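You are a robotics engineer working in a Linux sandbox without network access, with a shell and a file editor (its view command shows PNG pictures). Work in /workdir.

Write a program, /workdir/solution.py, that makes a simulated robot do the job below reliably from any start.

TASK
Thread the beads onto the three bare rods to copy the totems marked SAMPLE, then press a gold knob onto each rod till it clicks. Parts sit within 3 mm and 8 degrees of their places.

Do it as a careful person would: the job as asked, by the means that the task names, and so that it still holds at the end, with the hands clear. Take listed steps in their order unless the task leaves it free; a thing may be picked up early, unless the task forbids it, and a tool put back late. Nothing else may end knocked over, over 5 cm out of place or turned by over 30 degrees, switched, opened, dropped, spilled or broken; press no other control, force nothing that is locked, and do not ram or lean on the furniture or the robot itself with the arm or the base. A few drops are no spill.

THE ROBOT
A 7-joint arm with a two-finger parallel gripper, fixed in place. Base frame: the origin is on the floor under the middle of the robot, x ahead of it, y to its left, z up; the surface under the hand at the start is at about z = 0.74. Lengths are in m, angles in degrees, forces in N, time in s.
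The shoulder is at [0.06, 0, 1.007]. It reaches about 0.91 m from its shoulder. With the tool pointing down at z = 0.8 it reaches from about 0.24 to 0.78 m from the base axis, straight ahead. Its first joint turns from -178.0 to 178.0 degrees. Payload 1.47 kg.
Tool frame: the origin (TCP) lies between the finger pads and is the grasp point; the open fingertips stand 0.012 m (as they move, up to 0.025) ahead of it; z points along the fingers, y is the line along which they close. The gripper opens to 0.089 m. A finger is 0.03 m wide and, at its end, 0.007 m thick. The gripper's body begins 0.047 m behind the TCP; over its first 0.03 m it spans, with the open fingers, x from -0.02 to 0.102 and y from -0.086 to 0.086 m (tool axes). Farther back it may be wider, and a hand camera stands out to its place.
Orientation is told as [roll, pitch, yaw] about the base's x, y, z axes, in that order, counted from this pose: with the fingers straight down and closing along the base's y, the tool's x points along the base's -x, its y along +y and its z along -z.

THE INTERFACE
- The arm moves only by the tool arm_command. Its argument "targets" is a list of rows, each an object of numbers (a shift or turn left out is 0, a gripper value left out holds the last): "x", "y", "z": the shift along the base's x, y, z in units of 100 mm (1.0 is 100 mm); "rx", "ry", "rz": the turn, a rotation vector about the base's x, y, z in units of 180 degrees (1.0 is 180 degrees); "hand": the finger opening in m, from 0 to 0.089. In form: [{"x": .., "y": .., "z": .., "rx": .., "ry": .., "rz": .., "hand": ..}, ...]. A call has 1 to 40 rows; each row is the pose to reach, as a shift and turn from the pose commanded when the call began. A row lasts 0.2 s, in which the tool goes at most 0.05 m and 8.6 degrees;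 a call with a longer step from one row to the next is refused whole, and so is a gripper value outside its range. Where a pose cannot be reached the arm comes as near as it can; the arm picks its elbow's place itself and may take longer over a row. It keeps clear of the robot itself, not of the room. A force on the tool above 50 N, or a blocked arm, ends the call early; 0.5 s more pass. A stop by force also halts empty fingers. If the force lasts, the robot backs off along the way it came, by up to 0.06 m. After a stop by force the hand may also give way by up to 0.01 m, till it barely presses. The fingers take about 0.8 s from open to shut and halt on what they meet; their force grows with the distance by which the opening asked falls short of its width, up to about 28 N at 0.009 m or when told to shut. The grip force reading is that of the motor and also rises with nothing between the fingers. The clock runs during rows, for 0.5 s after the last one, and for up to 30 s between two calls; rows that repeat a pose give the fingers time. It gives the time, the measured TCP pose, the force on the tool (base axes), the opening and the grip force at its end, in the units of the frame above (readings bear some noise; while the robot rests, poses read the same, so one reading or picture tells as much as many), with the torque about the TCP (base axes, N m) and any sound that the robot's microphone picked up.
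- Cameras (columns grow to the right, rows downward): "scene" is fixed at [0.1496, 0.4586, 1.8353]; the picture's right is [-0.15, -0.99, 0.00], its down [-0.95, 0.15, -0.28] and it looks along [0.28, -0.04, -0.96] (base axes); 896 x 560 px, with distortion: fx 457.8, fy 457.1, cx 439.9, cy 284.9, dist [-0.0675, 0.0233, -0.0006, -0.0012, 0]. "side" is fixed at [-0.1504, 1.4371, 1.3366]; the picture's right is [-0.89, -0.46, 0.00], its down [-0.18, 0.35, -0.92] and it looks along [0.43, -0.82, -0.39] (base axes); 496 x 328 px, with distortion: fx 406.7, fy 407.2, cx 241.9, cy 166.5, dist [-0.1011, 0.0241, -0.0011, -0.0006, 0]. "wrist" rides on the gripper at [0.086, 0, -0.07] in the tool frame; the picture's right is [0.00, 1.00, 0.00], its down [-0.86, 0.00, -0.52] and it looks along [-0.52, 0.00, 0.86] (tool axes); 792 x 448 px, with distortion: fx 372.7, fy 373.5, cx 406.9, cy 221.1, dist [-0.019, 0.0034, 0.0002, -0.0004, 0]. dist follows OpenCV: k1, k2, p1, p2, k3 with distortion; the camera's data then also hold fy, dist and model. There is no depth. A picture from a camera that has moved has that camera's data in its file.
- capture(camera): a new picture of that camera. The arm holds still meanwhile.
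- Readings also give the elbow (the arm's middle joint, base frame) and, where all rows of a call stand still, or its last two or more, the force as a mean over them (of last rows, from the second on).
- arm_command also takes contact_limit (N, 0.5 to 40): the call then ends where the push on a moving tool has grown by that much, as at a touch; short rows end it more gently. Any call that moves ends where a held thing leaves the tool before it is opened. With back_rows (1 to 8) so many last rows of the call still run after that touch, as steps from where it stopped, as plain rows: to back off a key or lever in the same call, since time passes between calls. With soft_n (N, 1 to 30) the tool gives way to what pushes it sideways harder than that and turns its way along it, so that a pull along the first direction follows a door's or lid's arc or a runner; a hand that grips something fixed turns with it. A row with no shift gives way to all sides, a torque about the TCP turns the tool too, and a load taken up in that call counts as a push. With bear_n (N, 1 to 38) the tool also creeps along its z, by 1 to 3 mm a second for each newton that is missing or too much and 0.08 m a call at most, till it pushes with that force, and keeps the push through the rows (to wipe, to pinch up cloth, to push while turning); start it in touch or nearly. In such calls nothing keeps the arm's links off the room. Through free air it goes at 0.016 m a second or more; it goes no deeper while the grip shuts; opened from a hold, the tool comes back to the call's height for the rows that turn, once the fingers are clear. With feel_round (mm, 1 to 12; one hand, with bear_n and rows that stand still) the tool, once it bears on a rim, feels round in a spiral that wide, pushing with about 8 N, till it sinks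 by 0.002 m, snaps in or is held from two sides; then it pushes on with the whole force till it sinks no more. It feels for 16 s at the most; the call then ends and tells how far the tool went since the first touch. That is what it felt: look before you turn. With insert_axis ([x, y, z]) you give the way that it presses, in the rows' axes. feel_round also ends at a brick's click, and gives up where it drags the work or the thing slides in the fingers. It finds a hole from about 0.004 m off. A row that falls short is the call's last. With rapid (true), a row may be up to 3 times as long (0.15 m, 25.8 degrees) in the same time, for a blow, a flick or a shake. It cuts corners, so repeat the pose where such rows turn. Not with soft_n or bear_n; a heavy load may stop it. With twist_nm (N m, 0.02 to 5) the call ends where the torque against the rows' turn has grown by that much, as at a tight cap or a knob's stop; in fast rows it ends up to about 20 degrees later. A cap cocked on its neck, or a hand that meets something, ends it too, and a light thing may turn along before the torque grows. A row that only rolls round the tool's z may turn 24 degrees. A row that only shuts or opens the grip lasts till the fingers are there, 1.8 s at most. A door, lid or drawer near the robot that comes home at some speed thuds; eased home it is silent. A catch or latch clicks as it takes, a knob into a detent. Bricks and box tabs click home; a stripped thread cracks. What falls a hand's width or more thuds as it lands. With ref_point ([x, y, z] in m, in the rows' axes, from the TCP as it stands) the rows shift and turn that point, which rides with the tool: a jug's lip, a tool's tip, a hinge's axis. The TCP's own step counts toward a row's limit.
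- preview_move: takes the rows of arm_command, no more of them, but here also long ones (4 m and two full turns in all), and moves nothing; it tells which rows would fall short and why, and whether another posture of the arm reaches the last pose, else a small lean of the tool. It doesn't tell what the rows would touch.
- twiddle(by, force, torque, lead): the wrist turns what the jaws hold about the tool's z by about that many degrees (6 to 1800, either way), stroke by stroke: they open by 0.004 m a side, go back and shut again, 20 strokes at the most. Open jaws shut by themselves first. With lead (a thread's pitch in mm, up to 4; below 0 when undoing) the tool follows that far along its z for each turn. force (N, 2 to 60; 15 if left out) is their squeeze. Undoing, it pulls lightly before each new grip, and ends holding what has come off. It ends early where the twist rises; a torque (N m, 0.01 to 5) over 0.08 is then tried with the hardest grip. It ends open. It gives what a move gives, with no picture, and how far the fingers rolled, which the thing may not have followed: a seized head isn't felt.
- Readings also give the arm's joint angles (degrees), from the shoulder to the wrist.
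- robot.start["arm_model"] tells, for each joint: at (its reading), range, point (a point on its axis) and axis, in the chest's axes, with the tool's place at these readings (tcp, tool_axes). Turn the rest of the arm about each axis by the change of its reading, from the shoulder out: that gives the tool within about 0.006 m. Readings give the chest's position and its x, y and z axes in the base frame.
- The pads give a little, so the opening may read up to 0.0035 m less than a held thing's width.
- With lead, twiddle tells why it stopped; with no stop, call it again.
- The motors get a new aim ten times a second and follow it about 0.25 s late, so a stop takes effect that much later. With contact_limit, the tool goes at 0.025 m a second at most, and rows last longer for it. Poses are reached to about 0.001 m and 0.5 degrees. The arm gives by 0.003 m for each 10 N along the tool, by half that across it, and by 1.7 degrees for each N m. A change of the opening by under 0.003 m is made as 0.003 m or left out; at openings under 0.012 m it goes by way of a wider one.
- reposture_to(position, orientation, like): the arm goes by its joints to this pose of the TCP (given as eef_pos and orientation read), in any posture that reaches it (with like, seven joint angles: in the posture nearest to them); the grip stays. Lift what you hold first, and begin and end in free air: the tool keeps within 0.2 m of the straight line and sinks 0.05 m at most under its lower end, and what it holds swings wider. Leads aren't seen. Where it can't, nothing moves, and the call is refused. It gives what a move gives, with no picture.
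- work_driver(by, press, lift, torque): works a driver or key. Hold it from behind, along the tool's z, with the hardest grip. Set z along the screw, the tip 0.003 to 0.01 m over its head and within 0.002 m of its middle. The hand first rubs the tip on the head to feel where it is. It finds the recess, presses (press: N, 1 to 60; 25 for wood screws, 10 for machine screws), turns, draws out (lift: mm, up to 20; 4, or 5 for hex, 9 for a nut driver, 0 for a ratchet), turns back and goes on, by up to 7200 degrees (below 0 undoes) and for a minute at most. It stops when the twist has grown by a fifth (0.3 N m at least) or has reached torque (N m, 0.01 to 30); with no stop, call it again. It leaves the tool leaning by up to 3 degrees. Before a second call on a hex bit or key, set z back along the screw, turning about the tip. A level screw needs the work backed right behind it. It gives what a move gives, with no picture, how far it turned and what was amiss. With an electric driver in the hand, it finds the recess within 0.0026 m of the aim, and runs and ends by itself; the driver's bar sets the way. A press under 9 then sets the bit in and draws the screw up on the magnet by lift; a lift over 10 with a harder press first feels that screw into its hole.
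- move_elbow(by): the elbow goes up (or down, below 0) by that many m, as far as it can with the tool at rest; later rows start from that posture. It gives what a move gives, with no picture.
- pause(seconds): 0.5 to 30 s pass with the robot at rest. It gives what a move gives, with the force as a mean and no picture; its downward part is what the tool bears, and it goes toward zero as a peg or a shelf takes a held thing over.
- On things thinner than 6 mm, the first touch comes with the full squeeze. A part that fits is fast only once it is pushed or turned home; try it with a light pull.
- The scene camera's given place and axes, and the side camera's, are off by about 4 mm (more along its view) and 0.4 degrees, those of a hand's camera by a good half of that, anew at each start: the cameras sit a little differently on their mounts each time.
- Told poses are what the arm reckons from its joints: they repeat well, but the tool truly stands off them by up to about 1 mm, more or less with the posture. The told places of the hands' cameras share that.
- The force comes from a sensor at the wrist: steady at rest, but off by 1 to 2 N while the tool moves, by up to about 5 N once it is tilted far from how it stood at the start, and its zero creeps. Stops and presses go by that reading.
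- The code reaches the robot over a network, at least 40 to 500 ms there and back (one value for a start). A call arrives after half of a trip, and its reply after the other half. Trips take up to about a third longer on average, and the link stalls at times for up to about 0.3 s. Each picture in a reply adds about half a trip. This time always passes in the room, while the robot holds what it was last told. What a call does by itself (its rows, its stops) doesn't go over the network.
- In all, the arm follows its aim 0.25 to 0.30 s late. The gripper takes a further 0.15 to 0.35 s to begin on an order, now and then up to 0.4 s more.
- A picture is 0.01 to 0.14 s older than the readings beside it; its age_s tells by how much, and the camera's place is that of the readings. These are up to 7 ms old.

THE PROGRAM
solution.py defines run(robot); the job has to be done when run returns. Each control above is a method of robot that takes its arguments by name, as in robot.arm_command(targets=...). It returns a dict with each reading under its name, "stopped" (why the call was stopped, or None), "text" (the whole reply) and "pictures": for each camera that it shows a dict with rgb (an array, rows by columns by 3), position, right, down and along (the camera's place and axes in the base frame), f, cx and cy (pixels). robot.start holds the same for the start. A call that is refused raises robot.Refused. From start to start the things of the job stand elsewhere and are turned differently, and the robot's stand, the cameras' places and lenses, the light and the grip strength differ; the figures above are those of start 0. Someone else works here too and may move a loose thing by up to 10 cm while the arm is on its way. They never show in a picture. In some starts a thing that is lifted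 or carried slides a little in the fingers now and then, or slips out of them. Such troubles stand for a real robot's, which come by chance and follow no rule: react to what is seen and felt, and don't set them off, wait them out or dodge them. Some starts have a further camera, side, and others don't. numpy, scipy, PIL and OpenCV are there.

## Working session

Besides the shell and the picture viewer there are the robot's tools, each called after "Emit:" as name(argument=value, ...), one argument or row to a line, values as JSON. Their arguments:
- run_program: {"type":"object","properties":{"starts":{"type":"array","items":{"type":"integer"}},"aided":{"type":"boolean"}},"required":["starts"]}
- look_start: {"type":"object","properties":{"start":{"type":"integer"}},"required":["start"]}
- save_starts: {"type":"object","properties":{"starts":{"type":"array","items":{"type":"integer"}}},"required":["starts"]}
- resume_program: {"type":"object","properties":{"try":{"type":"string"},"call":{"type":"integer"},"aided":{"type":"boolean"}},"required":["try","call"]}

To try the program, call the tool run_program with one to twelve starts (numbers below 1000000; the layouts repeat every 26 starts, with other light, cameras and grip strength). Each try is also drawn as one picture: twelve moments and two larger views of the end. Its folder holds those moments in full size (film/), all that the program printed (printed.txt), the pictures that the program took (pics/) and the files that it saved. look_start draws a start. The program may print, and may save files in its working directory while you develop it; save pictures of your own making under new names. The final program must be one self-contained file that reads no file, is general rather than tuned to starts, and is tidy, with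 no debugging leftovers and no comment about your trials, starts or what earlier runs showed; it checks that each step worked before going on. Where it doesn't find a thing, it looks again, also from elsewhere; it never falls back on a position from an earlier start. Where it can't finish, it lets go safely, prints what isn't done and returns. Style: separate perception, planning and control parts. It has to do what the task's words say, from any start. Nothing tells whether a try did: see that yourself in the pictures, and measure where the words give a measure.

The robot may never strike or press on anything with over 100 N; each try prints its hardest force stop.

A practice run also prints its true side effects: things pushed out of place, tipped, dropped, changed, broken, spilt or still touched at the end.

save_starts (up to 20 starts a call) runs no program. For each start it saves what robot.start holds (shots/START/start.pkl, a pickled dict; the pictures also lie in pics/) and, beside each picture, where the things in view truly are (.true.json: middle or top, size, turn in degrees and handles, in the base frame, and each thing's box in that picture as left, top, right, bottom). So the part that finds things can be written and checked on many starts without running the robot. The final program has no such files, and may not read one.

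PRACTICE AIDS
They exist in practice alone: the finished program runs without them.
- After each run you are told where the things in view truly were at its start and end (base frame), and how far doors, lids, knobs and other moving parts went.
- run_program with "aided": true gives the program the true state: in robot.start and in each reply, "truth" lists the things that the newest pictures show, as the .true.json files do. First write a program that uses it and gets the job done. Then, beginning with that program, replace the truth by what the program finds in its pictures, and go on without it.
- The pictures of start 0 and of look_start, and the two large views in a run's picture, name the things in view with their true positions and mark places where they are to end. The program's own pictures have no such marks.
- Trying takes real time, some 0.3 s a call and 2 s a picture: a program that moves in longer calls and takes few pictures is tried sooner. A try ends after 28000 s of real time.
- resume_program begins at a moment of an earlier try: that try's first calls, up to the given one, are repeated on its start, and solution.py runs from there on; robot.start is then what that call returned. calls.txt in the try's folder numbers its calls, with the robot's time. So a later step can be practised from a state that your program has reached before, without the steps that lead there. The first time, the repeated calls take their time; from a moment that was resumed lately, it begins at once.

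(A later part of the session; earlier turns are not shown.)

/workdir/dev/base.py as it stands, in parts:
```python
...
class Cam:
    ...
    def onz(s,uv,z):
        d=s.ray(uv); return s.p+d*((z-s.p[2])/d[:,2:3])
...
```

Emit:
run_program(
  starts=[0],
)

```text
start 0: the program ran to its end; ended at 41 s after 30 calls; force stops 0; side effects: none; picture: runs/005_start0/film.png
truly, at the start (base frame, m): totem base middle [0.259, 0.347, 0.829], turned 81.0 degrees; green bell bead middle [0.644, 0.306, 0.752], turned -106.0 degrees; white ball bead middle [0.432, 0.081, 0.756], turned -72.0 degrees; pink disc bead middle [0.447, -0.084, 0.746], turned -81.0 degrees; yellow barrel bead middle [0.484, 0.329, 0.754], turned -8.0 degrees; blue diamond bead middle [0.575, 0.196, 0.752], turned 24.0 degrees; blue bell bead middle [0.333, 0.736, 0.752], turned -78.0 degrees; yellow disc bead middle [0.565, -0.019, 0.746], turned -13.0 degrees; red ball bead middle [0.254, 0.547, 0.756], turned -101.0 degrees; white disc bead middle [0.486, 0.581, 0.746], turned 5.0 degrees; green barrel bead middle [0.393, 0.305, 0.754], turned -90.0 degrees; pink diamond bead middle [0.267, 0.04, 0.752], turned -62.0 degrees; blue disc bead middle [0.709, 0.171, 0.746], turned 121.0 degrees; orange bell bead middle [0.379, 0.379, 0.752], turned 54.0 degrees; blue barrel bead middle [0.627, 0.481, 0.754], turned 74.0 degrees; white diamond bead middle [0.487, 0.195, 0.752], turned -71.0 degrees
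truly, at the end (base frame, m): totem base middle [0.259, 0.347, 0.829], turned 81.0 degrees; green bell bead middle [0.644, 0.306, 0.752], turned -106.0 degrees; white ball bead middle [0.432, 0.081, 0.756], turned -72.0 degrees; pink disc bead middle [0.447, -0.084, 0.746], turned -81.0 degrees; yellow barrel bead middle [0.484, 0.329, 0.754], turned -8.0 degrees; blue diamond bead middle [0.575, 0.196, 0.752], turned 24.0 degrees; blue bell bead middle [0.333, 0.736, 0.752], turned -78.0 degrees; yellow disc bead middle [0.565, -0.019, 0.746], turned -13.0 degrees; red ball bead middle [0.254, 0.547, 0.756], turned -101.0 degrees; white disc bead middle [0.486, 0.581, 0.746], turned 5.0 degrees; green barrel bead middle [0.393, 0.305, 0.754], turned -90.0 degrees; pink diamond bead middle [0.267, 0.04, 0.752], turned -62.0 degrees; blue disc bead middle [0.709, 0.171, 0.746], turned 121.0 degrees; orange bell bead middle [0.379, 0.379, 0.752], turned 54.0 degrees; blue barrel bead middle [0.627, 0.481, 0.754], turned 74.0 degrees; white diamond bead middle [0.487, 0.195, 0.752], turned -71.0 degrees
1, 0.9631] [1.2, -20.7, 4.1] [59.4, 26.0, 3.1, 87.4, -21.9, 56.2, -111.6] F [-0.2, 0.2, 0.4] w 0.0888 clk 14.1 None [] 2.28
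snap 5 knob2b 1.09 ['stopped', 'text', 'taken', 'pictures']
go [0.3737 0.632  0.8   ] -> [0.4127, 0.5421, 0.9621] [1.4, -20.7, -64.1] [65.5, 59.2, -6.4, 28.0, -12.4, 103.8, -56.3] F [-0.3, 0.0, 0.2] w 0.0888 clk 17.3 None [] 2.91
snap 6 knob2c 1.94 ['stopped', 'text', 'taken', 'pictures']
go [0.3737 0.632  0.8   ] -> [0.4126, 0.5419, 0.962] [1.4, -20.9, 25.7] [56.6, 21.9, 3.6, 95.3, -16.5, 45.6, -136.4] F [-0.2, 0.3, 0.1] w 0.0888 clk 21.0 None [] 4.01
go [0.3737 0.632  0.8   ] -> [0.4124, 0.5423, 0.9626] [1.2, -20.8, 87.1] [1.6, 84.2, 108.0, 88.3, -84.9, 87.2, -175.6] F [-0.1, -0.2, -0.2] w 0.0888 clk 23.6 None [] 3.64
snap 7 knob2 1.66 ['stopped', 'text', 'taken', 'pictures']
go [0.3737 0.632  1.    ] -> [0.4127, 0.5419, 0.9883] [1.2, -20.6, 86.9] [4.7, 86.5, 114.6, 85.7, -88.6, 94.1, -175.6] F [0.0, -0.1, 0.0] w 0.0888 clk 25.2 None [] 1.23
go [0.259 0.347 0.96 ] -> [0.2981, 0.2568, 0.9486] [1.3, -20.7, 86.6] [-50.9, 103.0, 122.1, 147.7, -71.9, 97.3, -169.3] F [-0.3, 0.2, 0.2] w 0.0888 clk 27.8 None [] 2.71
snap 8 rods 1.41 ['stopped', 'text', 'taken', 'pictures']
go [0.259 0.347 0.96 ] -> [0.2985, 0.2571, 0.9488] [1.2, -20.8, -3.6] [-44.6, 71.4, 124.6, 146.6, -71.2, 98.2, -69.9] F [-0.3, 0.1, -0.1] w 0.0888 clk 31.5 None [] 3.84
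snap 9 rods 1.48 ['stopped', 'text', 'taken', 'pictures']
go [0.259 0.347 0.96 ] -> [0.2981, 0.2571, 0.9485] [1.1, -20.6, -93.5] [-36.6, 43.5, 107.9, 124.3, -42.4, 97.1, 2.8] F [-0.1, 0.0, 0.1] w 0.0888 clk 35.3 None [] 3.55
snap 10 rods 1.41 ['stopped', 'text', 'taken', 'pictures']
go [0.484 0.329 0.96 ] -> [0.5228, 0.2386, 0.9483] [1.0, -20.6, -93.4] [-19.7, 49.6, 81.7, 90.2, -57.8, 102.4, -22.1] F [-0.4, -0.1, 0.1] w 0.0888 clk 37.8 None [] 1.77
snap 11 beads 1.55 ['stopped', 'text', 'taken', 'pictures']
go [0.484 0.329 0.82 ] -> [0.523, 0.2387, 0.8082] [1.0, -20.6, -93.4] [-18.5, 59.4, 72.5, 98.7, -67.2, 90.1, -15.4] F [-0.2, -0.1, 0.1] w 0.0888 clk 40.0 None [] 1.74
snap 12 beads 1.14 ['stopped', 'text', 'taken', 'pictures']
snap 13 None 1.59 ['stopped', 'text', 'taken', 'pictures']
{'stopped': None, 'text': 'would fall short: row 1 (row 1: the arm is stretched; short by 0.33 m and 0.0 degrees; no clear posture reaches the last pose from here)', 'would fall short': 'row 1 (row 1: the arm is stretched; short by 0.33 m and 0.0 degrees; no clear posture reaches the last pose from here)', 'pictures': {}}
```

```bash
cd /workdir; cut -c1-330 runs/005_start0/printed.txt | grep -v "^{" | sed -n 14,40p; ls runs/005_start0 runs/005_start0/pics; python3 -c "
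import pickle
r=pickle.load(open('runs/005_start0/snap_001_sample.pkl','rb')); print(r['text'], r['taken'])"
```

```text
chest axes: [[1.0, 0.0, 0.0], [0.0, 1.0, 0.0], [0.0, 0.0, 1.0]]
go [0.48 0.62 1.02] -> [0.4797, 0.6201, 1.0198] [-0.2, -29.9, 9.9] [62.3, 46.8, 0.3, 48.6, -25.8, 67.8, -121.0] F [-0.1, 0.1, 0.2] w 0.0888 clk 4.2 None [] 2.2
snap 1 sample 1.19 ['stopped', 'text', 'taken', 'pictures']
go [0.52 0.62 0.97] -> [0.5206, 0.6197, 0.9702] [-0.2, -45.1, 10.1] [67.2, 44.6, -10.8, 66.9, -38.5, 45.1, -106.6] F [-0.2, 0.0, -0.1] w 0.0888 clk 6.0 None [] 1.35
snap 2 sample2 1.55 ['stopped', 'text', 'taken', 'pictures']
go [0.45 0.62 1.  ] -> [0.4816, 0.619, 0.9865] [1.3, -20.7, 4.1] [61.1, 63.5, -0.9, 20.9, -15.7, 83.0, -123.4] F [0.1, 0.2, 0.0] w 0.0888 clk 8.0 None [] 2.36
go [0.439  0.7165 0.8   ] -> [0.4788, 0.6274, 0.9642] [1.3, -20.7, 4.1] [61.6, 65.6, -1.3, 20.8, -15.5, 81.3, -122.4] F [-0.1, 0.1, 0.1] w 0.0888 clk 9.7 None [] 2.43
snap 3 knob1 1.13 ['stopped', 'text', 'taken', 'pictures']
go [0.439  0.7165 0.8   ] -> [0.4788, 0.6273, 0.9627] [1.2, -20.6, 4.1] [61.6, 65.4, -1.4, 21.3, -15.5, 81.1, -122.4] F [-0.2, 0.0, 0.2] w 0.0888 clk 11.8 None [] 2.13
snap 4 knob1b 1.53 ['stopped', 'text', 'taken', 'pictures']
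go [0.3737 0.632  0.8   ] -> [0.4134, 0.5421, 0.9631] [1.2, -20.7, 4.1] [59.4, 26.0, 3.1, 87.4, -21.9, 56.2, -111.6] F [-0.2, 0.2, 0.4] w 0.0888 clk 14.1 None [] 2.28
snap 5 knob2b 1.09 ['stopped', 'text', 'taken', 'pictures']
go [0.3737 0.632  0.8   ] -> [0.4127, 0.5421, 0.9621] [1.4, -20.7, -64.1] [65.5, 59.2, -6.4, 28.0, -12.4, 103.8, -56.3] F [-0.3, 0.0, 0.2] w 0.0888 clk 17.3 None [] 2.91
snap 6 knob2c 1.94 ['stopped', 'text', 'taken', 'pictures']
go [0.3737 0.632  0.8   ] -> [0.4126, 0.5419, 0.962] [1.4, -20.9, 25.7] [56.6, 21.9, 3.6, 95.3, -16.5, 45.6, -136.4] F [-0.2, 0.3, 0.1] w 0.0888 clk 21.0 None [] 4.01
go [0.3737 0.632  0.8   ] -> [0.4124, 0.5423, 0.9626] [1.2, -20.8, 87.1] [1.6, 84.2, 108.0, 88.3, -84.9, 87.2, -175.6] F [-0.1, -0.2, -0.2] w 0.0888 clk 23.6 None [] 3.64
snap 7 knob2 1.66 ['stopped', 'text', 'taken', 'pictures']
go [0.3737 0.632  1.    ] -> [0.4127, 0.5419, 0.9883] [1.2, -20.6, 86.9] [4.7, 86.5, 114.6, 85.7, -88.6, 94.1, -175.6] F [0.0, -0.1, 0.0] w 0.0888 clk 25.2 None [] 1.23
go [0.259 0.347 0.96 ] -> [0.2981, 0.2568, 0.9486] [1.3, -20.7, 86.6] [-50.9, 103.0, 122.1, 147.7, -71.9, 97.3, -169.3] F [-0.3, 0.2, 0.2] w 0.0888 clk 27.8 None [] 2.71
snap 8 rods 1.41 ['stopped', 'text', 'taken', 'pictures']
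go [0.259 0.347 0.96 ] -> [0.2985, 0.2571, 0.9488] [1.2, -20.8, -3.6] [-44.6, 71.4, 124.6, 146.6, -71.2, 98.2, -69.9] F [-0.3, 0.1, -0.1] w 0.0888 clk 31.5 None [] 3.84
snap 9 rods 1.48 ['stopped', 'text', 'taken', 'pictures']
go [0.259 0.347 0.96 ] -> [0.2981, 0.2571, 0.9485] [1.1, -20.6, -93.5] [-36.6, 43.5, 107.9, 124.3, -42.4, 97.1, 2.8] F [-0.1, 0.0, 0.1] w 0.0888 clk 35.3 None [] 3.55
snap 10 rods 1.41 ['stopped', 'text', 'taken', 'pictures']
go [0.484 0.329 0.96 ] -> [0.5228, 0.2386, 0.9483] [1.0, -20.6, -93.4] [-19.7, 49.6, 81.7, 90.2, -57.8, 102.4, -22.1] F [-0.4, -0.1, 0.1] w 0.0888 clk 37.8 None [] 1.77
snap 11 beads 1.55 ['stopped', 'text', 'taken', 'pictures']
go [0.484 0.329 0.82 ] -> [0.523, 0.2387, 0.8082] [1.0, -20.6, -93.4] [-18.5, 59.4, 72.5, 98.7, -67.2, 90.1, -15.4] F [-0.2, -0.1, 0.1] w 0.0888 clk 40.0 None [] 1.74
runs/005_start0:
calls.txt
film
film.png
pics
printed.txt
snap_001_sample.pkl
snap_002_sample2.pkl
snap_003_knob1.pkl
snap_004_knob1b.pkl
snap_005_knob2b.pkl
snap_006_knob2c.pkl
snap_007_knob2.pkl
snap_008_rods.pkl
snap_009_rods.pkl
snap_010_rods.pkl
snap_011_beads.pkl
snap_012_beads.pkl
snap_013_scene.pkl
solution.py

runs/005_start0/pics:
000_scene.json
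000_scene.png
000_side.json
000_side.png
000_wrist.json
000_wrist.png
003_wrist.json
003_wrist.png
006_wrist.json
006_wrist.png
009_wrist.json
009_wrist.png
012_wrist.json
012_wrist.png
014_wrist.json
014_wrist.png
017_wrist.json
017_wrist.png
021_wrist.json
021_wrist.png
024_wrist.json
024_wrist.png
027_wrist.json
027_wrist.png
029_wrist.json
029_wrist.png
032_wrist.json
032_wrist.png
034_wrist.json
034_wrist.png
035_scene.json
035_scene.png
taken 
```

View /workdir/runs/005_start0/film.png

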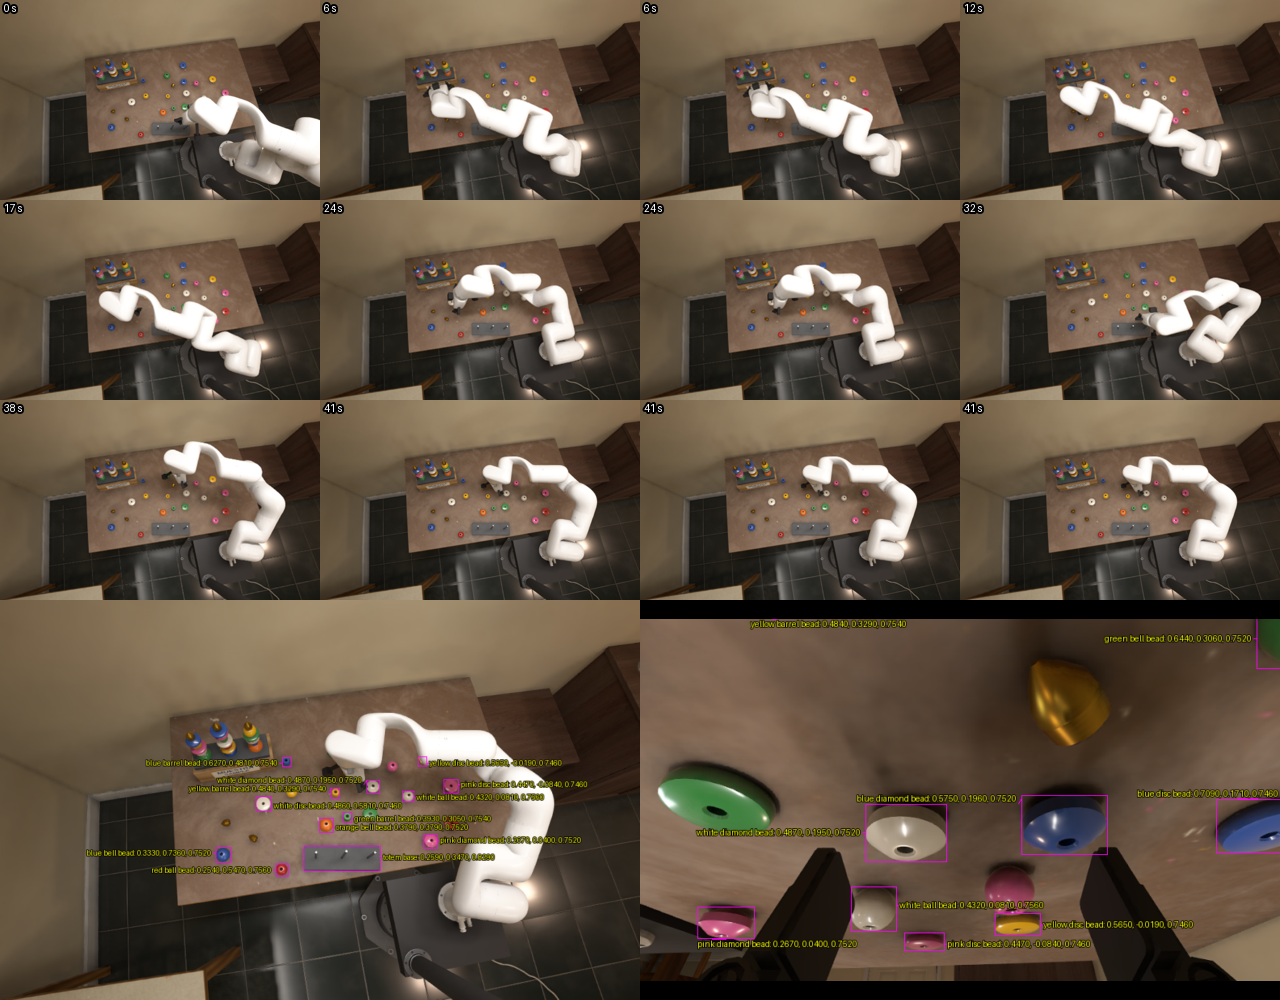

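```bash
cd /workdir; python3 - <<'E'
import cv2
a=cv2.imread('runs/005_start0/pics/003_wrist.png'); b=cv2.imread('runs/005_start0/pics/006_wrist.png')
import numpy as np
o=np.vstack([cv2.resize(x[::-1,::-1],None,fx=2,fy=2,interpolation=cv2.INTER_CUBIC) for x in (a,b)])
cv2.imwrite('tmp/v.png',o)
E
```

```text
(no output)
```

View /workdir/tmp/v.png

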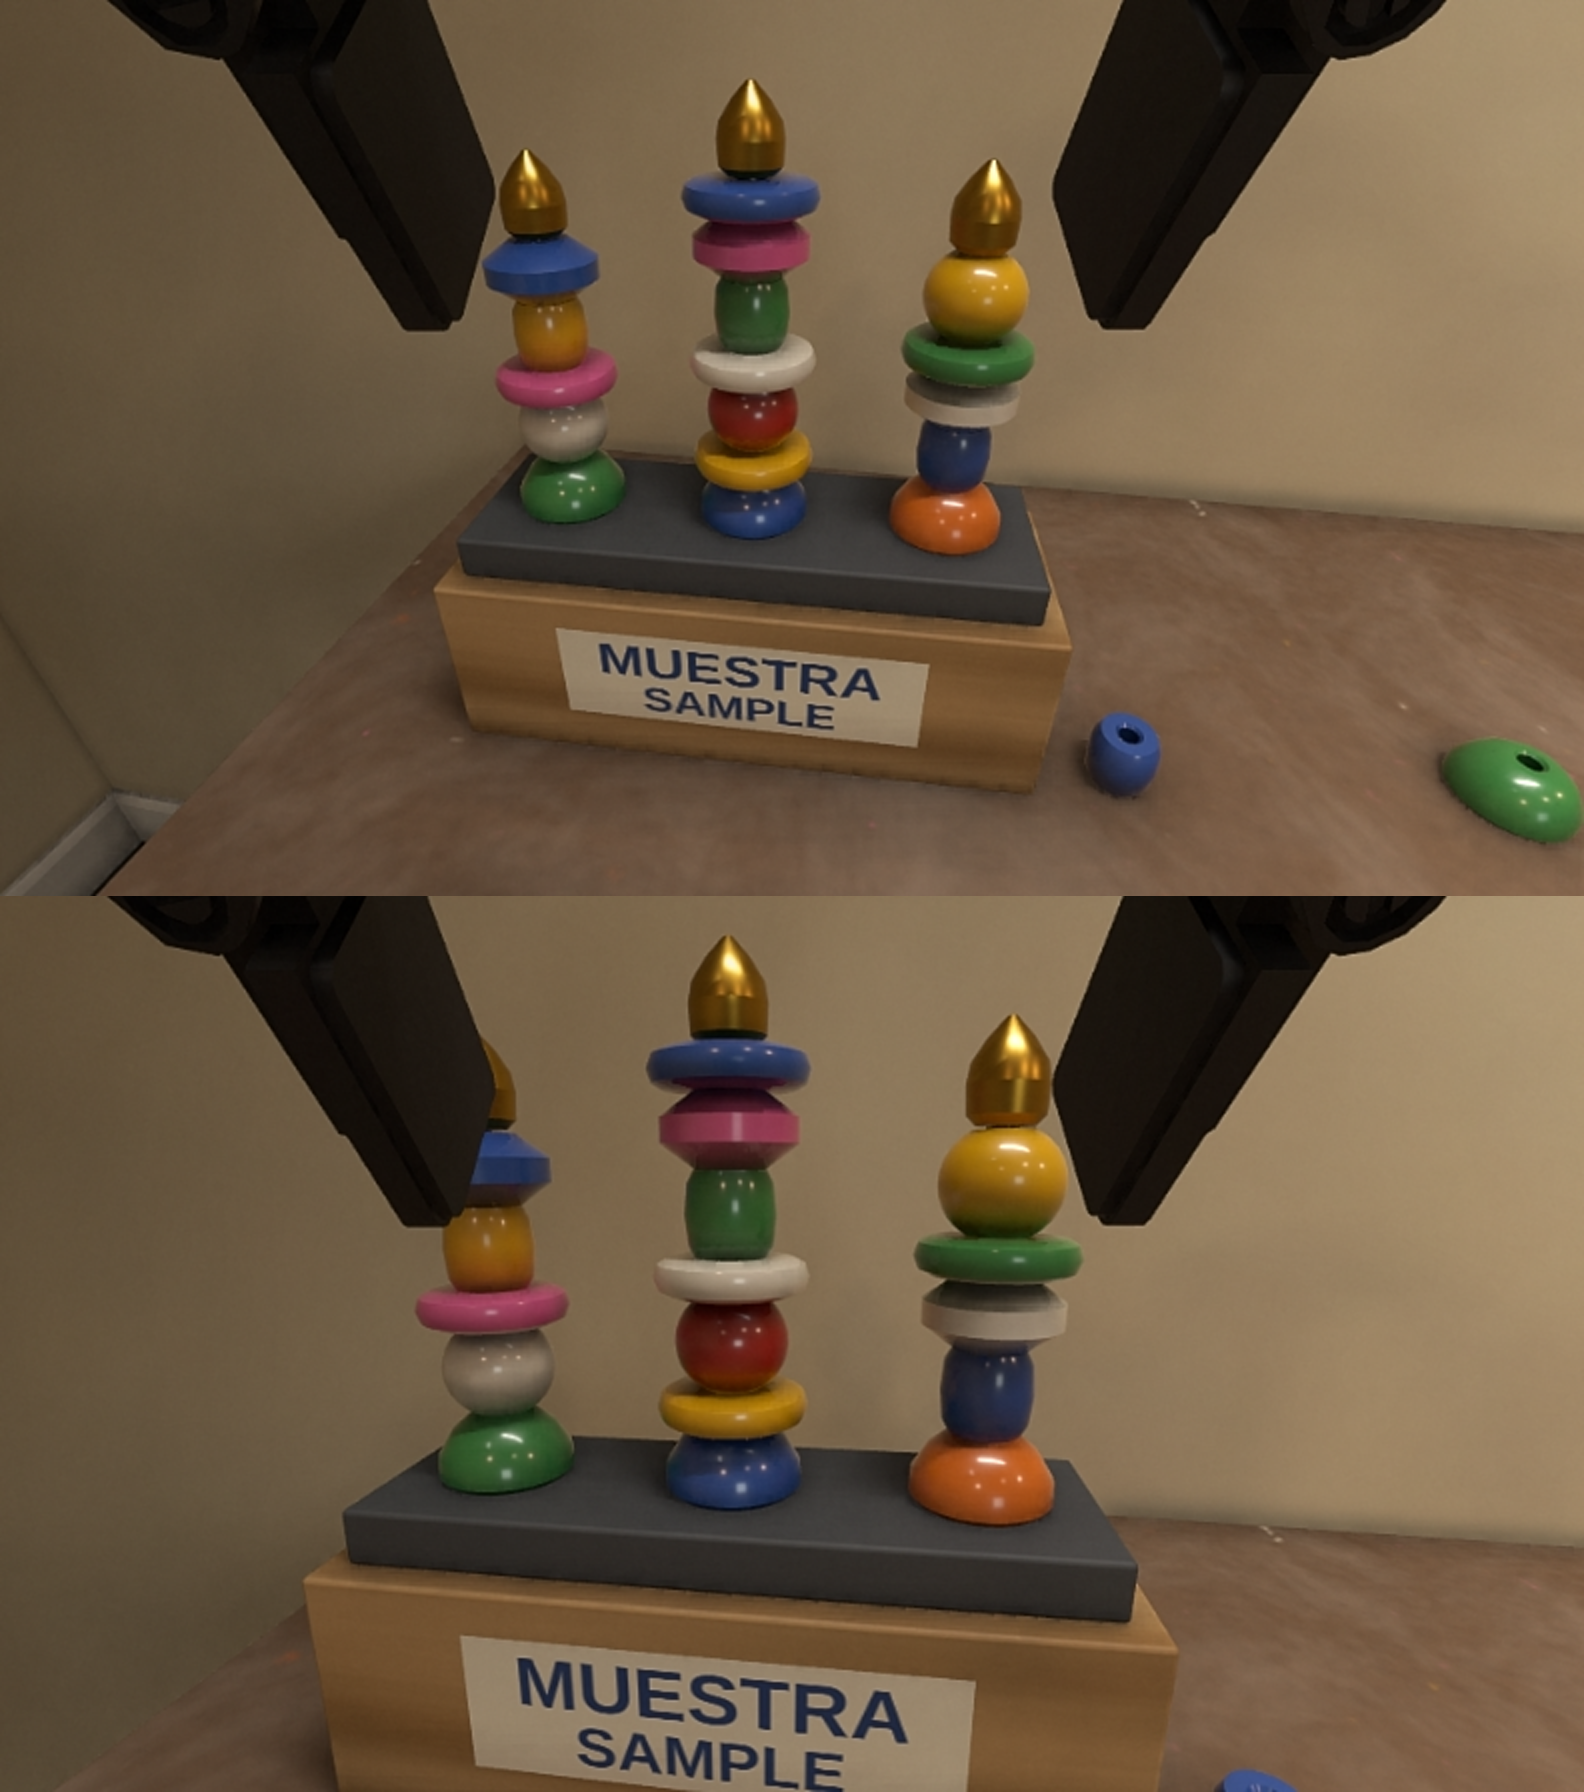

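```bash
cd /workdir; python3 - <<'E'
import sys,json; sys.path.insert(0,'/workdir/dev')
from base import *
rs=[]
for s in range(26):
    t=json.load(open(f'shots/{s}/pics/000_scene.true.json'))['things']
    st=pickle.load(open(f'shots/{s}/start.pkl','rb'))
    P=np.array([x['centre'] for x in t if 'bead' in x['name']])
    r=np.hypot(P[:,0]-0.06,P[:,1]); az=np.degrees(np.arctan2(P[:,1],P[:,0]-0.06))
    b=t[0]; u=np.array([np.cos(np.radians(b['yaw'])),np.sin(np.radians(b['yaw']))])
    rr=[np.linalg.norm(np.array(b['centre'][:2])+k*0.085*u-[0.06,0]) for k in (-1,0,1)]
    D=np.linalg.norm(P[:,None,:2]-P[None,:,:2],axis=2)+np.eye(len(P))
    print(s,'r',r.min().round(3),r.max().round(3),'az',az.min().round(),az.max().round(),'rods',np.round(rr,3),'mind',D.min().round(3),'z',set(x['foot_top_z'][0] for x in t),set(x['tilt'] for x in t),st['arm_model']['point'][0],st['chest position'],st['joint angles'])
t=json.load(open(f'shots/21/pics/000_scene.true.json'))['things']
for x in t: print(x['name'],x['centre'])
c=Cam(pickle.load(open('shots/21/start.pkl','rb'))['pictures']['scene'])
print(c.onz([[1284-896,857-560],[1405-896,934-560],[1495-896,915-560]],0.752))
print(c.onz([[1398-896,1020-560]],0.83))
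E
```

```text
0 r 0.211 0.785 az -12.0 70.0 rods [0.322 0.4   0.48 ] mind 0.075 z {0.74} {0} [0.06, 0.0, 0.0] [-0.0, -0.0, 1.007] [53.3, -27.1, 0.1, 134.1, 0.0, 73.0, -126.6]
1 r 0.352 0.813 az 25.0 94.0 rods [0.561 0.524 0.5  ] mind 0.069 z {0.74} {0} [0.06, 0.0, 0.0] [0.0, -0.0001, 1.007] [28.1, 0.4, 2.9, 99.5, 0.0, 80.1, -149.0]
2 r 0.425 0.83 az 21.0 90.0 rods [0.584 0.557 0.541] mind 0.086 z {0.74} {0} [0.06, 0.0, 0.0] [0.0001, 0.0, 1.0068] [109.8, -8.1, 1.0, 110.7, 0.2, 77.4, -69.2]
3 r 0.355 0.771 az 34.0 106.0 rods [0.672 0.589 0.506] mind 0.078 z {0.74} {0} [0.06, 0.0, 0.0] [-0.0, -0.0, 1.0071] [88.2, 1.6, 0.4, 105.3, 0.0, 73.2, -91.4]
4 r 0.256 0.691 az -30.0 47.0 rods [0.433 0.417 0.419] mind 0.081 z {0.74} {0} [0.06, 0.0, 0.0] [0.0001, 0.0, 1.007] [95.4, -40.1, -60.9, 118.9, -34.4, 84.5, -134.7]
5 r 0.228 0.814 az -8.0 72.0 rods [0.537 0.482 0.437] mind 0.077 z {0.74} {0} [0.06, 0.0, 0.0] [0.0, 0.0, 1.0071] [50.5, 3.1, 1.0, 95.6, 0.1, 81.5, -128.4]
6 r 0.364 0.729 az 11.0 92.0 rods [0.487 0.505 0.536] mind 0.063 z {0.74} {0} [0.06, 0.0, 0.0] [-0.0001, 0.0001, 1.0071] [70.2, -12.9, 0.7, 110.8, 0.1, 82.1, -109.1]
7 r 0.327 0.737 az -29.0 39.0 rods [0.508 0.487 0.48 ] mind 0.07 z {0.74} {0} [0.06, 0.0, 0.0] [0.0001, -0.0, 1.007] [-103.3, -42.4, 60.9, 116.4, 36.1, 88.0, 128.3]
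8 r 0.325 0.705 az 5.0 83.0 rods [0.787 0.71  0.635] mind 0.083 z {0.74} {0} [0.06, 0.0, 0.0] [-0.0, -0.0, 1.0072] [38.1, 1.4, 2.1, 101.0, -0.1, 77.7, -139.8]
9 r 0.313 0.821 az 10.0 84.0 rods [0.528 0.532 0.55 ] mind 0.075 z {0.74} {0} [0.06, 0.0, 0.0] [0.0, 0.0, 1.0071] [50.0, -24.8, 0.4, 130.9, 0.2, 74.0, -129.8]
10 r 0.349 0.753 az 16.0 98.0 rods [0.53  0.503 0.489] mind 0.079 z {0.74} {0} [0.06, 0.0, 0.0] [-0.0001, 0.0001, 1.007] [22.7, 1.6, 9.0, 111.8, -0.3, 66.7, -148.1]
11 r 0.34 0.74 az -29.0 47.0 rods [0.525 0.478 0.443] mind 0.074 z {0.74} {0} [0.06, 0.0, 0.0] [-0.0, 0.0002, 1.0069] [89.3, -40.8, -54.9, 124.4, -32.5, 83.2, -133.6]
12 r 0.3 0.722 az 17.0 87.0 rods [0.508 0.424 0.34 ] mind 0.07 z {0.74} {0} [0.06, 0.0, 0.0] [-0.0, 0.0002, 1.0071] [70.1, -25.9, -0.9, 132.7, -0.2, 73.3, -110.5]
13 r 0.278 0.73 az -34.0 53.0 rods [0.503 0.423 0.345] mind 0.069 z {0.74} {0} [0.06, 0.0, 0.0] [0.0001, -0.0, 1.0071] [-28.9, 0.9, -3.4, 108.1, 0.0, 71.0, 147.6]
14 r 0.248 0.722 az -42.0 47.0 rods [0.413 0.497 0.581] mind 0.089 z {0.74} {0} [0.06, 0.0, 0.0] [0.0001, 0.0002, 1.007] [-51.6, 0.1, -0.2, 96.2, 0.0, 83.7, 128.1]
15 r 0.277 0.699 az -42.0 51.0 rods [0.441 0.423 0.421] mind 0.074 z {0.74} {0} [0.06, 0.0, 0.0] [-0.0001, -0.0, 1.007] [95.6, -40.4, -62.0, 121.0, -35.2, 82.5, -134.1]
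16 r 0.2 0.801 az -11.0 69.0 rods [0.54  0.488 0.446] mind 0.082 z {0.74} {0} [0.06, 0.0, 0.0] [-0.0, -0.0, 1.007] [58.3, 0.9, 1.2, 96.5, 0.0, 82.6, -120.6]
17 r 0.385 0.73 az 15.0 100.0 rods [0.689 0.606 0.523] mind 0.078 z {0.74} {0} [0.06, 0.0, 0.0] [-0.0, -0.0001, 1.007] [44.7, 2.3, 1.5, 96.3, -0.1, 81.3, -133.8]
18 r 0.196 0.712 az -17.0 60.0 rods [0.486 0.436 0.399] mind 0.071 z {0.74} {0} [0.06, 0.0, 0.0] [-0.0, -0.0001, 1.007] [-110.2, -50.6, 64.6, 121.7, 44.3, 86.9, 120.1]
19 r 0.366 0.779 az -32.0 57.0 rods [0.505 0.481 0.47 ] mind 0.08 z {0.74} {0} [0.06, 0.0, 0.0] [0.0001, -0.0, 1.0071] [53.5, -7.8, 0.8, 109.8, 0.2, 78.0, -125.7]
20 r 0.344 0.741 az -3.0 87.0 rods [0.358 0.443 0.527] mind 0.074 z {0.74} {0} [0.06, 0.0, 0.0] [-0.0002, -0.0001, 1.0071] [48.5, 2.5, 2.6, 100.5, -0.2, 77.0, -128.9]
21 r 0.248 0.763 az -49.0 60.0 rods [0.441 0.423 0.421] mind 0.085 z {0.74} {0} [0.06, 0.0, 0.0] [-0.0, 0.0001, 1.007] [95.4, -40.6, -62.4, 121.5, -35.6, 82.0, -134.3]
22 r 0.323 0.798 az -50.0 41.0 rods [0.598 0.682 0.767] mind 0.066 z {0.74} {0} [0.06, 0.0, 0.0] [-0.0001, -0.0001, 1.0068] [44.0, -17.8, -1.9, 131.1, -0.6, 66.7, -137.5]
23 r 0.341 0.795 az -11.0 82.0 rods [0.51  0.513 0.53 ] mind 0.072 z {0.74} {0} [0.06, 0.0, 0.0] [-0.0001, 0.0001, 1.0071] [73.0, -14.1, -0.8, 124.5, -0.2, 69.6, -107.7]
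24 r 0.259 0.717 az -23.0 54.0 rods [0.505 0.481 0.47 ] mind 0.068 z {0.74} {0} [0.06, 0.0, 0.0] [0.0002, -0.0, 1.0071] [73.9, -31.6, -39.2, 126.1, -19.8, 79.9, -137.2]
25 r 0.32 0.699 az 11.0 91.0 rods [0.48  0.464 0.464] mind 0.068 z {0.74} {0} [0.06, 0.0, 0.0] [-0.0, 0.0002, 1.007] [42.3, -12.6, -3.1, 114.7, -0.8, 77.8, -140.5]
totem base [0.48, 0.05, 0.829]
green bell bead [0.341, 0.067, 0.752]
white ball bead [0.406, -0.146, 0.756]
pink disc bead [0.308, -0.013, 0.746]
yellow barrel bead [0.56, -0.045, 0.754]
blue diamond bead [0.398, -0.026, 0.752]
blue bell bead [0.328, 0.309, 0.752]
yellow disc bead [0.806, -0.16, 0.746]
red ball bead [0.495, 0.318, 0.756]
white disc bead [0.321, 0.455, 0.746]
green barrel bead [0.39, 0.166, 0.754]
pink diamond bead [0.543, -0.23, 0.752]
blue disc bead [0.691, -0.153, 0.746]
orange bell bead [0.273, -0.242, 0.752]
blue barrel bead [0.392, 0.508, 0.754]
white diamond bead [0.313, -0.167, 0.752]
[[0.56941221 0.04637659 0.752     ]
 [0.68572434 0.23749266 0.752     ]
 [0.6531037  0.37737404 0.752     ]]
[[0.81367239 0.22127163 0.83      ]]
```

```bash
cd /workdir; cat > dev/base.py <<'E'
import numpy as np, cv2, pickle, time
from scipy.spatial.transform import Rotation as Rot
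R0=np.diag([-1.,1,-1]); SH=np.array([0.06,0,1.007])
def toolR(psi,tilt):
    a,t=np.radians([psi,tilt]); h=np.array([np.cos(a),np.sin(a),0]); up=np.array([0,0,1.])
    x=np.cos(t)*h+np.sin(t)*up; z=np.sin(t)*h-np.cos(t)*up
    return np.c_[x,np.cross(z,x),z]
def readR(r): return Rot.from_euler('xyz',r['orientation'],degrees=True).as_matrix()@R0
def az(p): return np.degrees(np.arctan2(p[1]-SH[1],p[0]-SH[0]))
def rad(p): return np.hypot(p[1]-SH[1],p[0]-SH[0])
class Cam:
    def __init__(s,p):
        s.p=np.array(p['position'],float); s.R=np.array([p['right'],p['down'],p['along']],float)
        s.K=np.array([[p['f'],0,p['cx']],[0,p.get('fy',p['f']),p['cy']],[0,0,1]]); s.d=np.array(p.get('dist',[0]*5),float); s.rgb=p.get('rgb')
    def ray(s,uv):
        n=cv2.undistortPoints(np.array(uv,float).reshape(-1,1,2),s.K,s.d).reshape(-1,2)
        d=np.c_[n,np.ones(len(n))]@s.R
        return d/np.linalg.norm(d,axis=1,keepdims=True)
    def onz(s,uv,z):
        d=s.ray(uv); return s.p+d*((z-s.p[2])/d[:,2:3])
    def proj(s,P):
        c=(np.array(P,float).reshape(-1,3)-s.p)@s.R.T
        return cv2.projectPoints(c,np.zeros(3),np.zeros(3),s.K,s.d)[0].reshape(-1,2)
class Arm:
    def __init__(s,robot):
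        s.r=robot; s.n=0; s.take(robot.start)
        x=s.R[:,1]; psi=np.degrees(np.arctan2(x[0],-x[1])); 
        q=s.last['joint angles']; guess=-(q[6])
        d=psi-az(s.p); s.delta=d+360*round((guess-d)/360); s.tilt=np.degrees(np.arctan2(s.R[2,0],-s.R[2,2]))
    def take(s,r):
        s.last=r; s.p=np.array(r['eef_pos']); s.R=readR(r); return r
    def send(s,poses,hand=None,tag='',**kw):
        rows=[]
        for p,R in poses:
            d=(p-s.p)*10; w=Rot.from_matrix(R@s.R.T).as_rotvec()/np.pi
            row=dict(x=d[0],y=d[1],z=d[2],rx=w[0],ry=w[1],rz=w[2])
            if hand is not None: row['hand']=hand
            rows.append({k:float(v) for k,v in row.items()})
        r=s.take(s.r.arm_command(targets=rows,**kw))
        e=(s.p-poses[-1][0])*1000; ea=np.degrees(Rot.from_matrix(s.R@poses[-1][1].T).as_rotvec())
        extra={k:v for k,v in r.items() if k not in('stopped','clock','eef_pos','orientation','ft_force','torque','gripper_width','grip_force','joint angles','elbow',"joints allow a turn about the tool's z of",'chest position','chest axes','truth','text','pictures')}
        print(tag,r['eef_pos'],'e',e.round(1),ea.round(1),'q',np.round(r['joint angles']).astype(int),'F',r['ft_force'],'T',r['torque'],'w',r['gripper_width'],r['grip_force'],'t',r['clock'],r['stopped'] or '',extra or '')
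        return r
    def go(s,p,delta=None,tilt=None,hand=None,step=0.04,hold=1,psi=None,**kw):
        p=np.array(p,float)
        if psi is not None: delta=(psi-az(p)+180)%360-180
        delta=s.delta if delta is None else delta; tilt=s.tilt if tilt is None else tilt
        a=np.array([rad(s.p),az(s.p),s.p[2],s.delta,s.tilt]); b=np.array([rad(p),az(p),p[2],delta,tilt])
        def pose(u):
            v=a+(b-a)*u; return np.array([SH[0]+v[0]*np.cos(np.radians(v[1])),v[0]*np.sin(np.radians(v[1])),v[2]]),toolR(v[1]+v[3],v[4])
        d=b-a; L=np.linalg.norm([d[0],np.radians(d[1])*max(a[0],b[0]),d[2]]); A=np.hypot(d[1]+d[3],d[4])
        n=max(1,int(np.ceil(max(L/step,A/7.5))))
        ps=[pose(i/n) for i in list(range(1,n+1))+[n]*hold]
        for i in range(0,len(ps),40): r=s.send(ps[i:i+40],hand,'go',**kw)
        s.delta,s.tilt=delta,tilt
        return r
    def line(s,p,hand=None,step=0.04,hold=1,**kw):
        p=np.array(p,float); psi=az(s.p)+s.delta; R=toolR(psi,s.tilt)
        n=max(1,int(np.ceil(np.linalg.norm(p-s.p)/step)))
        r=s.send([(s.p+(p-s.p)*i/n,R) for i in list(range(1,n+1))+[n]*hold],hand,'line',**kw)
        s.delta=psi-az(s.p); return r
    def grip(s,w,n=1): return s.send([(s.p,s.R)]*n,w,'grip')
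    def snap(s,name=None,cam='wrist'):
        r=s.r.capture(camera=cam); s.n+=1
        pickle.dump(dict(pic=r['pictures'][cam],read={k:v for k,v in s.last.items() if k!='pictures'}),open(f'snap_{s.n:03d}_{name or cam}.pkl','wb'))
        print('snap',s.n,name)
        return Cam(r['pictures'][cam])
def hd(psi): return np.array([np.cos(np.radians(psi)),np.sin(np.radians(psi)),0])
UP=np.array([0,0,1.])
E
cat dev/base.py > solution.py; cat >> solution.py <<'E'

def run(robot):
    a=Arm(robot); print(a.delta,a.tilt)
    c=np.array([0.48,0.05,0.0])
    a.go([0.48,0.05,1.0],90,0)
    for psi,t in ((90,0),(0,0),(0,25),(-90,0)):
        a.go(c+UP*0.96,psi=psi,tilt=t); a.snap('rods')
    for k in (-1,0,1):
        a.go(c+[0,k*0.085,0.94],psi=0,tilt=0); a.snap('rodnear')
    a.go([0.48,0.05,1.0],psi=0,tilt=0)
    a.go([0.40,0.05,0.97],psi=10,tilt=-30) if False else None
    for name,p in (('knob',[0.686,0.2375]),('knob',[0.653,0.377]),('ball',[0.495,0.318]),('bell',[0.328,0.309]),('disc',[0.321,0.455]),('barrel',[0.392,0.508])):
        p=np.r_[p,0]
        if name=='knob' and p[1]<0.3:
            a.go(p+UP*0.97,psi=90,tilt=0); a.go(p+UP*0.81); a.snap(name)
            a.go(p+UP*0.81,psi=-90); a.snap(name); continue
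        a.go(p+UP*0.82,90,0); a.snap(name)
        a.go(p+UP*0.785,60,25); a.snap(name)
    a.go([0.392,0.508,0.98],0,0)
    for name,p in (('wball',[0.406,-0.146]),('wdia',[0.313,-0.167]),('obell',[0.273,-0.242]),('pdia',[0.543,-0.23]),('ydisc',[0.691,-0.153])):
        p=np.r_[p,0]
        if name=='wball': a.go(p+UP*0.98,-90,0)
        a.go(p+UP*0.82,-90,0); a.snap(name)
        a.go(p+UP*0.785,-60,25); a.snap(name)
    for i in range(4): a.line([0.691,-0.153,0.785],hold=0)
    for i in range(3): a.line([0.6913,-0.153,0.785],hold=0)
    for w in (0.06,0.04,0.025,0.0):
        a.grip(w); a.snap('w')
E
```

```text
(no output)
```

Emit:
run_program(
  starts=[21],
)

```text
start 21: the program ran to its end; ended at 99 s after 78 calls; force stops 0; side effects: none; picture: runs/006_start21/film.png
truly, at the start (base frame, m): totem base middle [0.48, 0.05, 0.829], turned -90.0 degrees; green bell bead middle [0.341, 0.067, 0.752], turned -14.0 degrees; white ball bead middle [0.406, -0.146, 0.756], turned -45.0 degrees; pink disc bead middle [0.308, -0.013, 0.746], turned -117.0 degrees; yellow barrel bead middle [0.56, -0.045, 0.754], turned -125.0 degrees; blue diamond bead middle [0.398, -0.026, 0.752], turned 9.0 degrees; blue bell bead middle [0.328, 0.309, 0.752], turned -37.0 degrees; yellow disc bead middle [0.806, -0.16, 0.746], turned -79.0 degrees; red ball bead middle [0.495, 0.318, 0.756], turned -48.0 degrees; white disc bead middle [0.321, 0.455, 0.746], turned 133.0 degrees; green barrel bead middle [0.39, 0.166, 0.754], turned -172.0 degrees; pink diamond bead middle [0.543, -0.23, 0.752], turned -75.0 degrees; blue disc bead middle [0.691, -0.153, 0.746], turned -21.0 degrees; orange bell bead middle [0.273, -0.242, 0.752], turned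 -99.0 degrees; blue barrel bead middle [0.392, 0.508, 0.754], turned -89.0 degrees; white diamond bead middle [0.313, -0.167, 0.752], turned -80.0 degrees
truly, at the end (base frame, m): totem base middle [0.48, 0.05, 0.829], turned -90.0 degrees; green bell bead middle [0.341, 0.067, 0.752], turned -14.0 degrees; white ball bead middle [0.395, -0.202, 0.756], turned -45.0 degrees; pink disc bead middle [0.308, -0.013, 0.746], turned -117.0 degrees; yellow barrel bead middle [0.56, -0.045, 0.754], turned -125.0 degrees; blue diamond bead middle [0.398, -0.026, 0.752], turned 9.0 degrees; blue bell bead middle [0.328, 0.309, 0.752], turned -37.0 degrees; yellow disc bead middle [0.806, -0.16, 0.746], turned -79.0 degrees; red ball bead middle [0.495, 0.318, 0.756], turned -48.0 degrees; white disc bead middle [0.321, 0.455, 0.746], turned 133.0 degrees; green barrel bead middle [0.39, 0.166, 0.754], turned -172.0 degrees; pink diamond bead middle [0.543, -0.23, 0.752], turned -75.0 degrees; blue disc bead middle [0.691, -0.153, 0.746], turned -21.0 degrees; orange bell bead middle [0.273, -0.242, 0.752], turned -99.0 degrees; blue barrel bead middle [0.392, 0.508, 0.754], turned -89.0 degrees; white diamond bead middle [0.313, -0.167, 0.752], turned -80.0 degrees
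 0.0, 0.2] T [-0.01, -0.04, 0.0] w 0.0888 0.1 t 81.2  
snap 26 pdia
go [0.5431, -0.2292, 0.7856] e [0.1 0.8 0.6] [-0.1 -0.   0.4] q [ 26  34 -46 124   0  23  72] F [-0.1, 0.0, 0.1] T [0.03, 0.0, 0.02] w 0.0888 0.1 t 83.4  
snap 27 pdia
go [0.6909, -0.1533, 0.82] e [-0.1 -0.3  0. ] [ 0.   0.  -0.1] q [  5  48 -28  77  23  61  78] F [0.0, -0.3, 0.4] T [0.0, 0.0, -0.01] w 0.0888 0.1 t 85.3  
snap 28 ydisc
go [0.6911, -0.1529, 0.7853] e [0.1 0.1 0.3] [ 0.1  0.  -0.2] q [ 21  48 -36  94   4  35  68] F [-0.3, 0.0, 0.0] T [0.01, -0.04, 0.03] w 0.0888 0.1 t 87.4  
snap 29 ydisc
line [0.691, -0.1539, 0.7841] e [ 0.  -0.9 -0.9] [ 0.1  0.  -0.2] q [ 21  48 -35  94   4  35  68] F [-0.2, 0.1, 0.0] T [-0.01, -0.01, 0.02] w 0.0888 0.1 t 88.3  
line [0.6911, -0.1527, 0.7851] e [0.1 0.3 0.1] [0.1 0.  0.3] q [ 21  48 -35  94   4  35  68] F [-0.2, 0.0, 0.0] T [-0.01, -0.02, 0.02] w 0.0888 0.0 t 89.2  
line [0.6912, -0.1526, 0.7849] e [ 0.2  0.4 -0.1] [-0.4  0.1 -0.3] q [ 21  48 -36  94   3  35  69] F [-0.3, 0.0, -0.2] T [-0.01, -0.03, 0.02] w 0.0888 0.1 t 90.0  
line [0.6904, -0.1534, 0.7855] e [-0.6 -0.4  0.5] [ 0.1 -0.3  0.2] q [ 21  48 -36  95   4  34  68] F [-0.4, 0.0, 0.1] T [0.0, -0.05, 0.03] w 0.0888 0.1 t 90.8  
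line [0.6914, -0.1534, 0.7849] e [ 0.1 -0.4 -0.1] [ 0.  -0.  -0.3] q [ 21  48 -36  94   4  35  68] F [-0.2, 0.0, 0.1] T [-0.01, -0.03, 0.02] w 0.0888 0.0 t 91.6  
line [0.6914, -0.1521, 0.7845] e [ 0.1  0.9 -0.5] [ 0.  -0.   0.3] q [ 21  48 -35  94   4  35  68] F [-0.4, 0.1, -0.2] T [-0.01, -0.05, 0.04] w 0.0888 0.1 t 92.4  
line [0.6916, -0.1534, 0.7857] e [ 0.3 -0.4  0.7] [ 0.  -0.  -0.3] q [ 21  48 -36  94   4  36  68] F [-0.4, 0.0, -0.2] T [0.0, -0.03, 0.03] w 0.0888 0.1 t 93.2  
grip [0.6916, -0.1534, 0.7857] e [0. 0. 0.] [0. 0. 0.] q [ 21  48 -36  94   4  36  68] F [-0.3, 0.1, -0.3] T [-0.02, -0.03, 0.03] w 0.0601 0.1 t 94.6  {'mean force': [-0.34, 0.03, -0.24]}
snap 30 w
grip [0.6916, -0.1534, 0.7857] e [0. 0. 0.] [0. 0. 0.] q [ 21  48 -36  94   4  36  68] F [-0.4, 0.0, -0.3] T [-0.01, -0.04, 0.04] w 0.0399 0.0 t 96.1  {'mean force': [-0.34, 0.06, -0.27]}
snap 31 w
grip [0.6916, -0.1534, 0.7857] e [0. 0. 0.] [0. 0. 0.] q [ 21  48 -36  94   4  36  68] F [-0.3, 0.0, -0.3] T [-0.01, -0.03, 0.02] w 0.0248 0.1 t 97.5  {'mean force': [-0.35, 0.06, -0.28]}
snap 32 w
grip [0.6916, -0.1534, 0.7857] e [0. 0. 0.] [0. 0. 0.] q [ 21  48 -36  94   4  36  68] F [-0.3, 0.1, -0.4] T [-0.03, -0.03, 0.03] w 0.0 22.7 t 98.8  {'mean force': [-0.29, 0.07, -0.27]}
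snap 33 w
```

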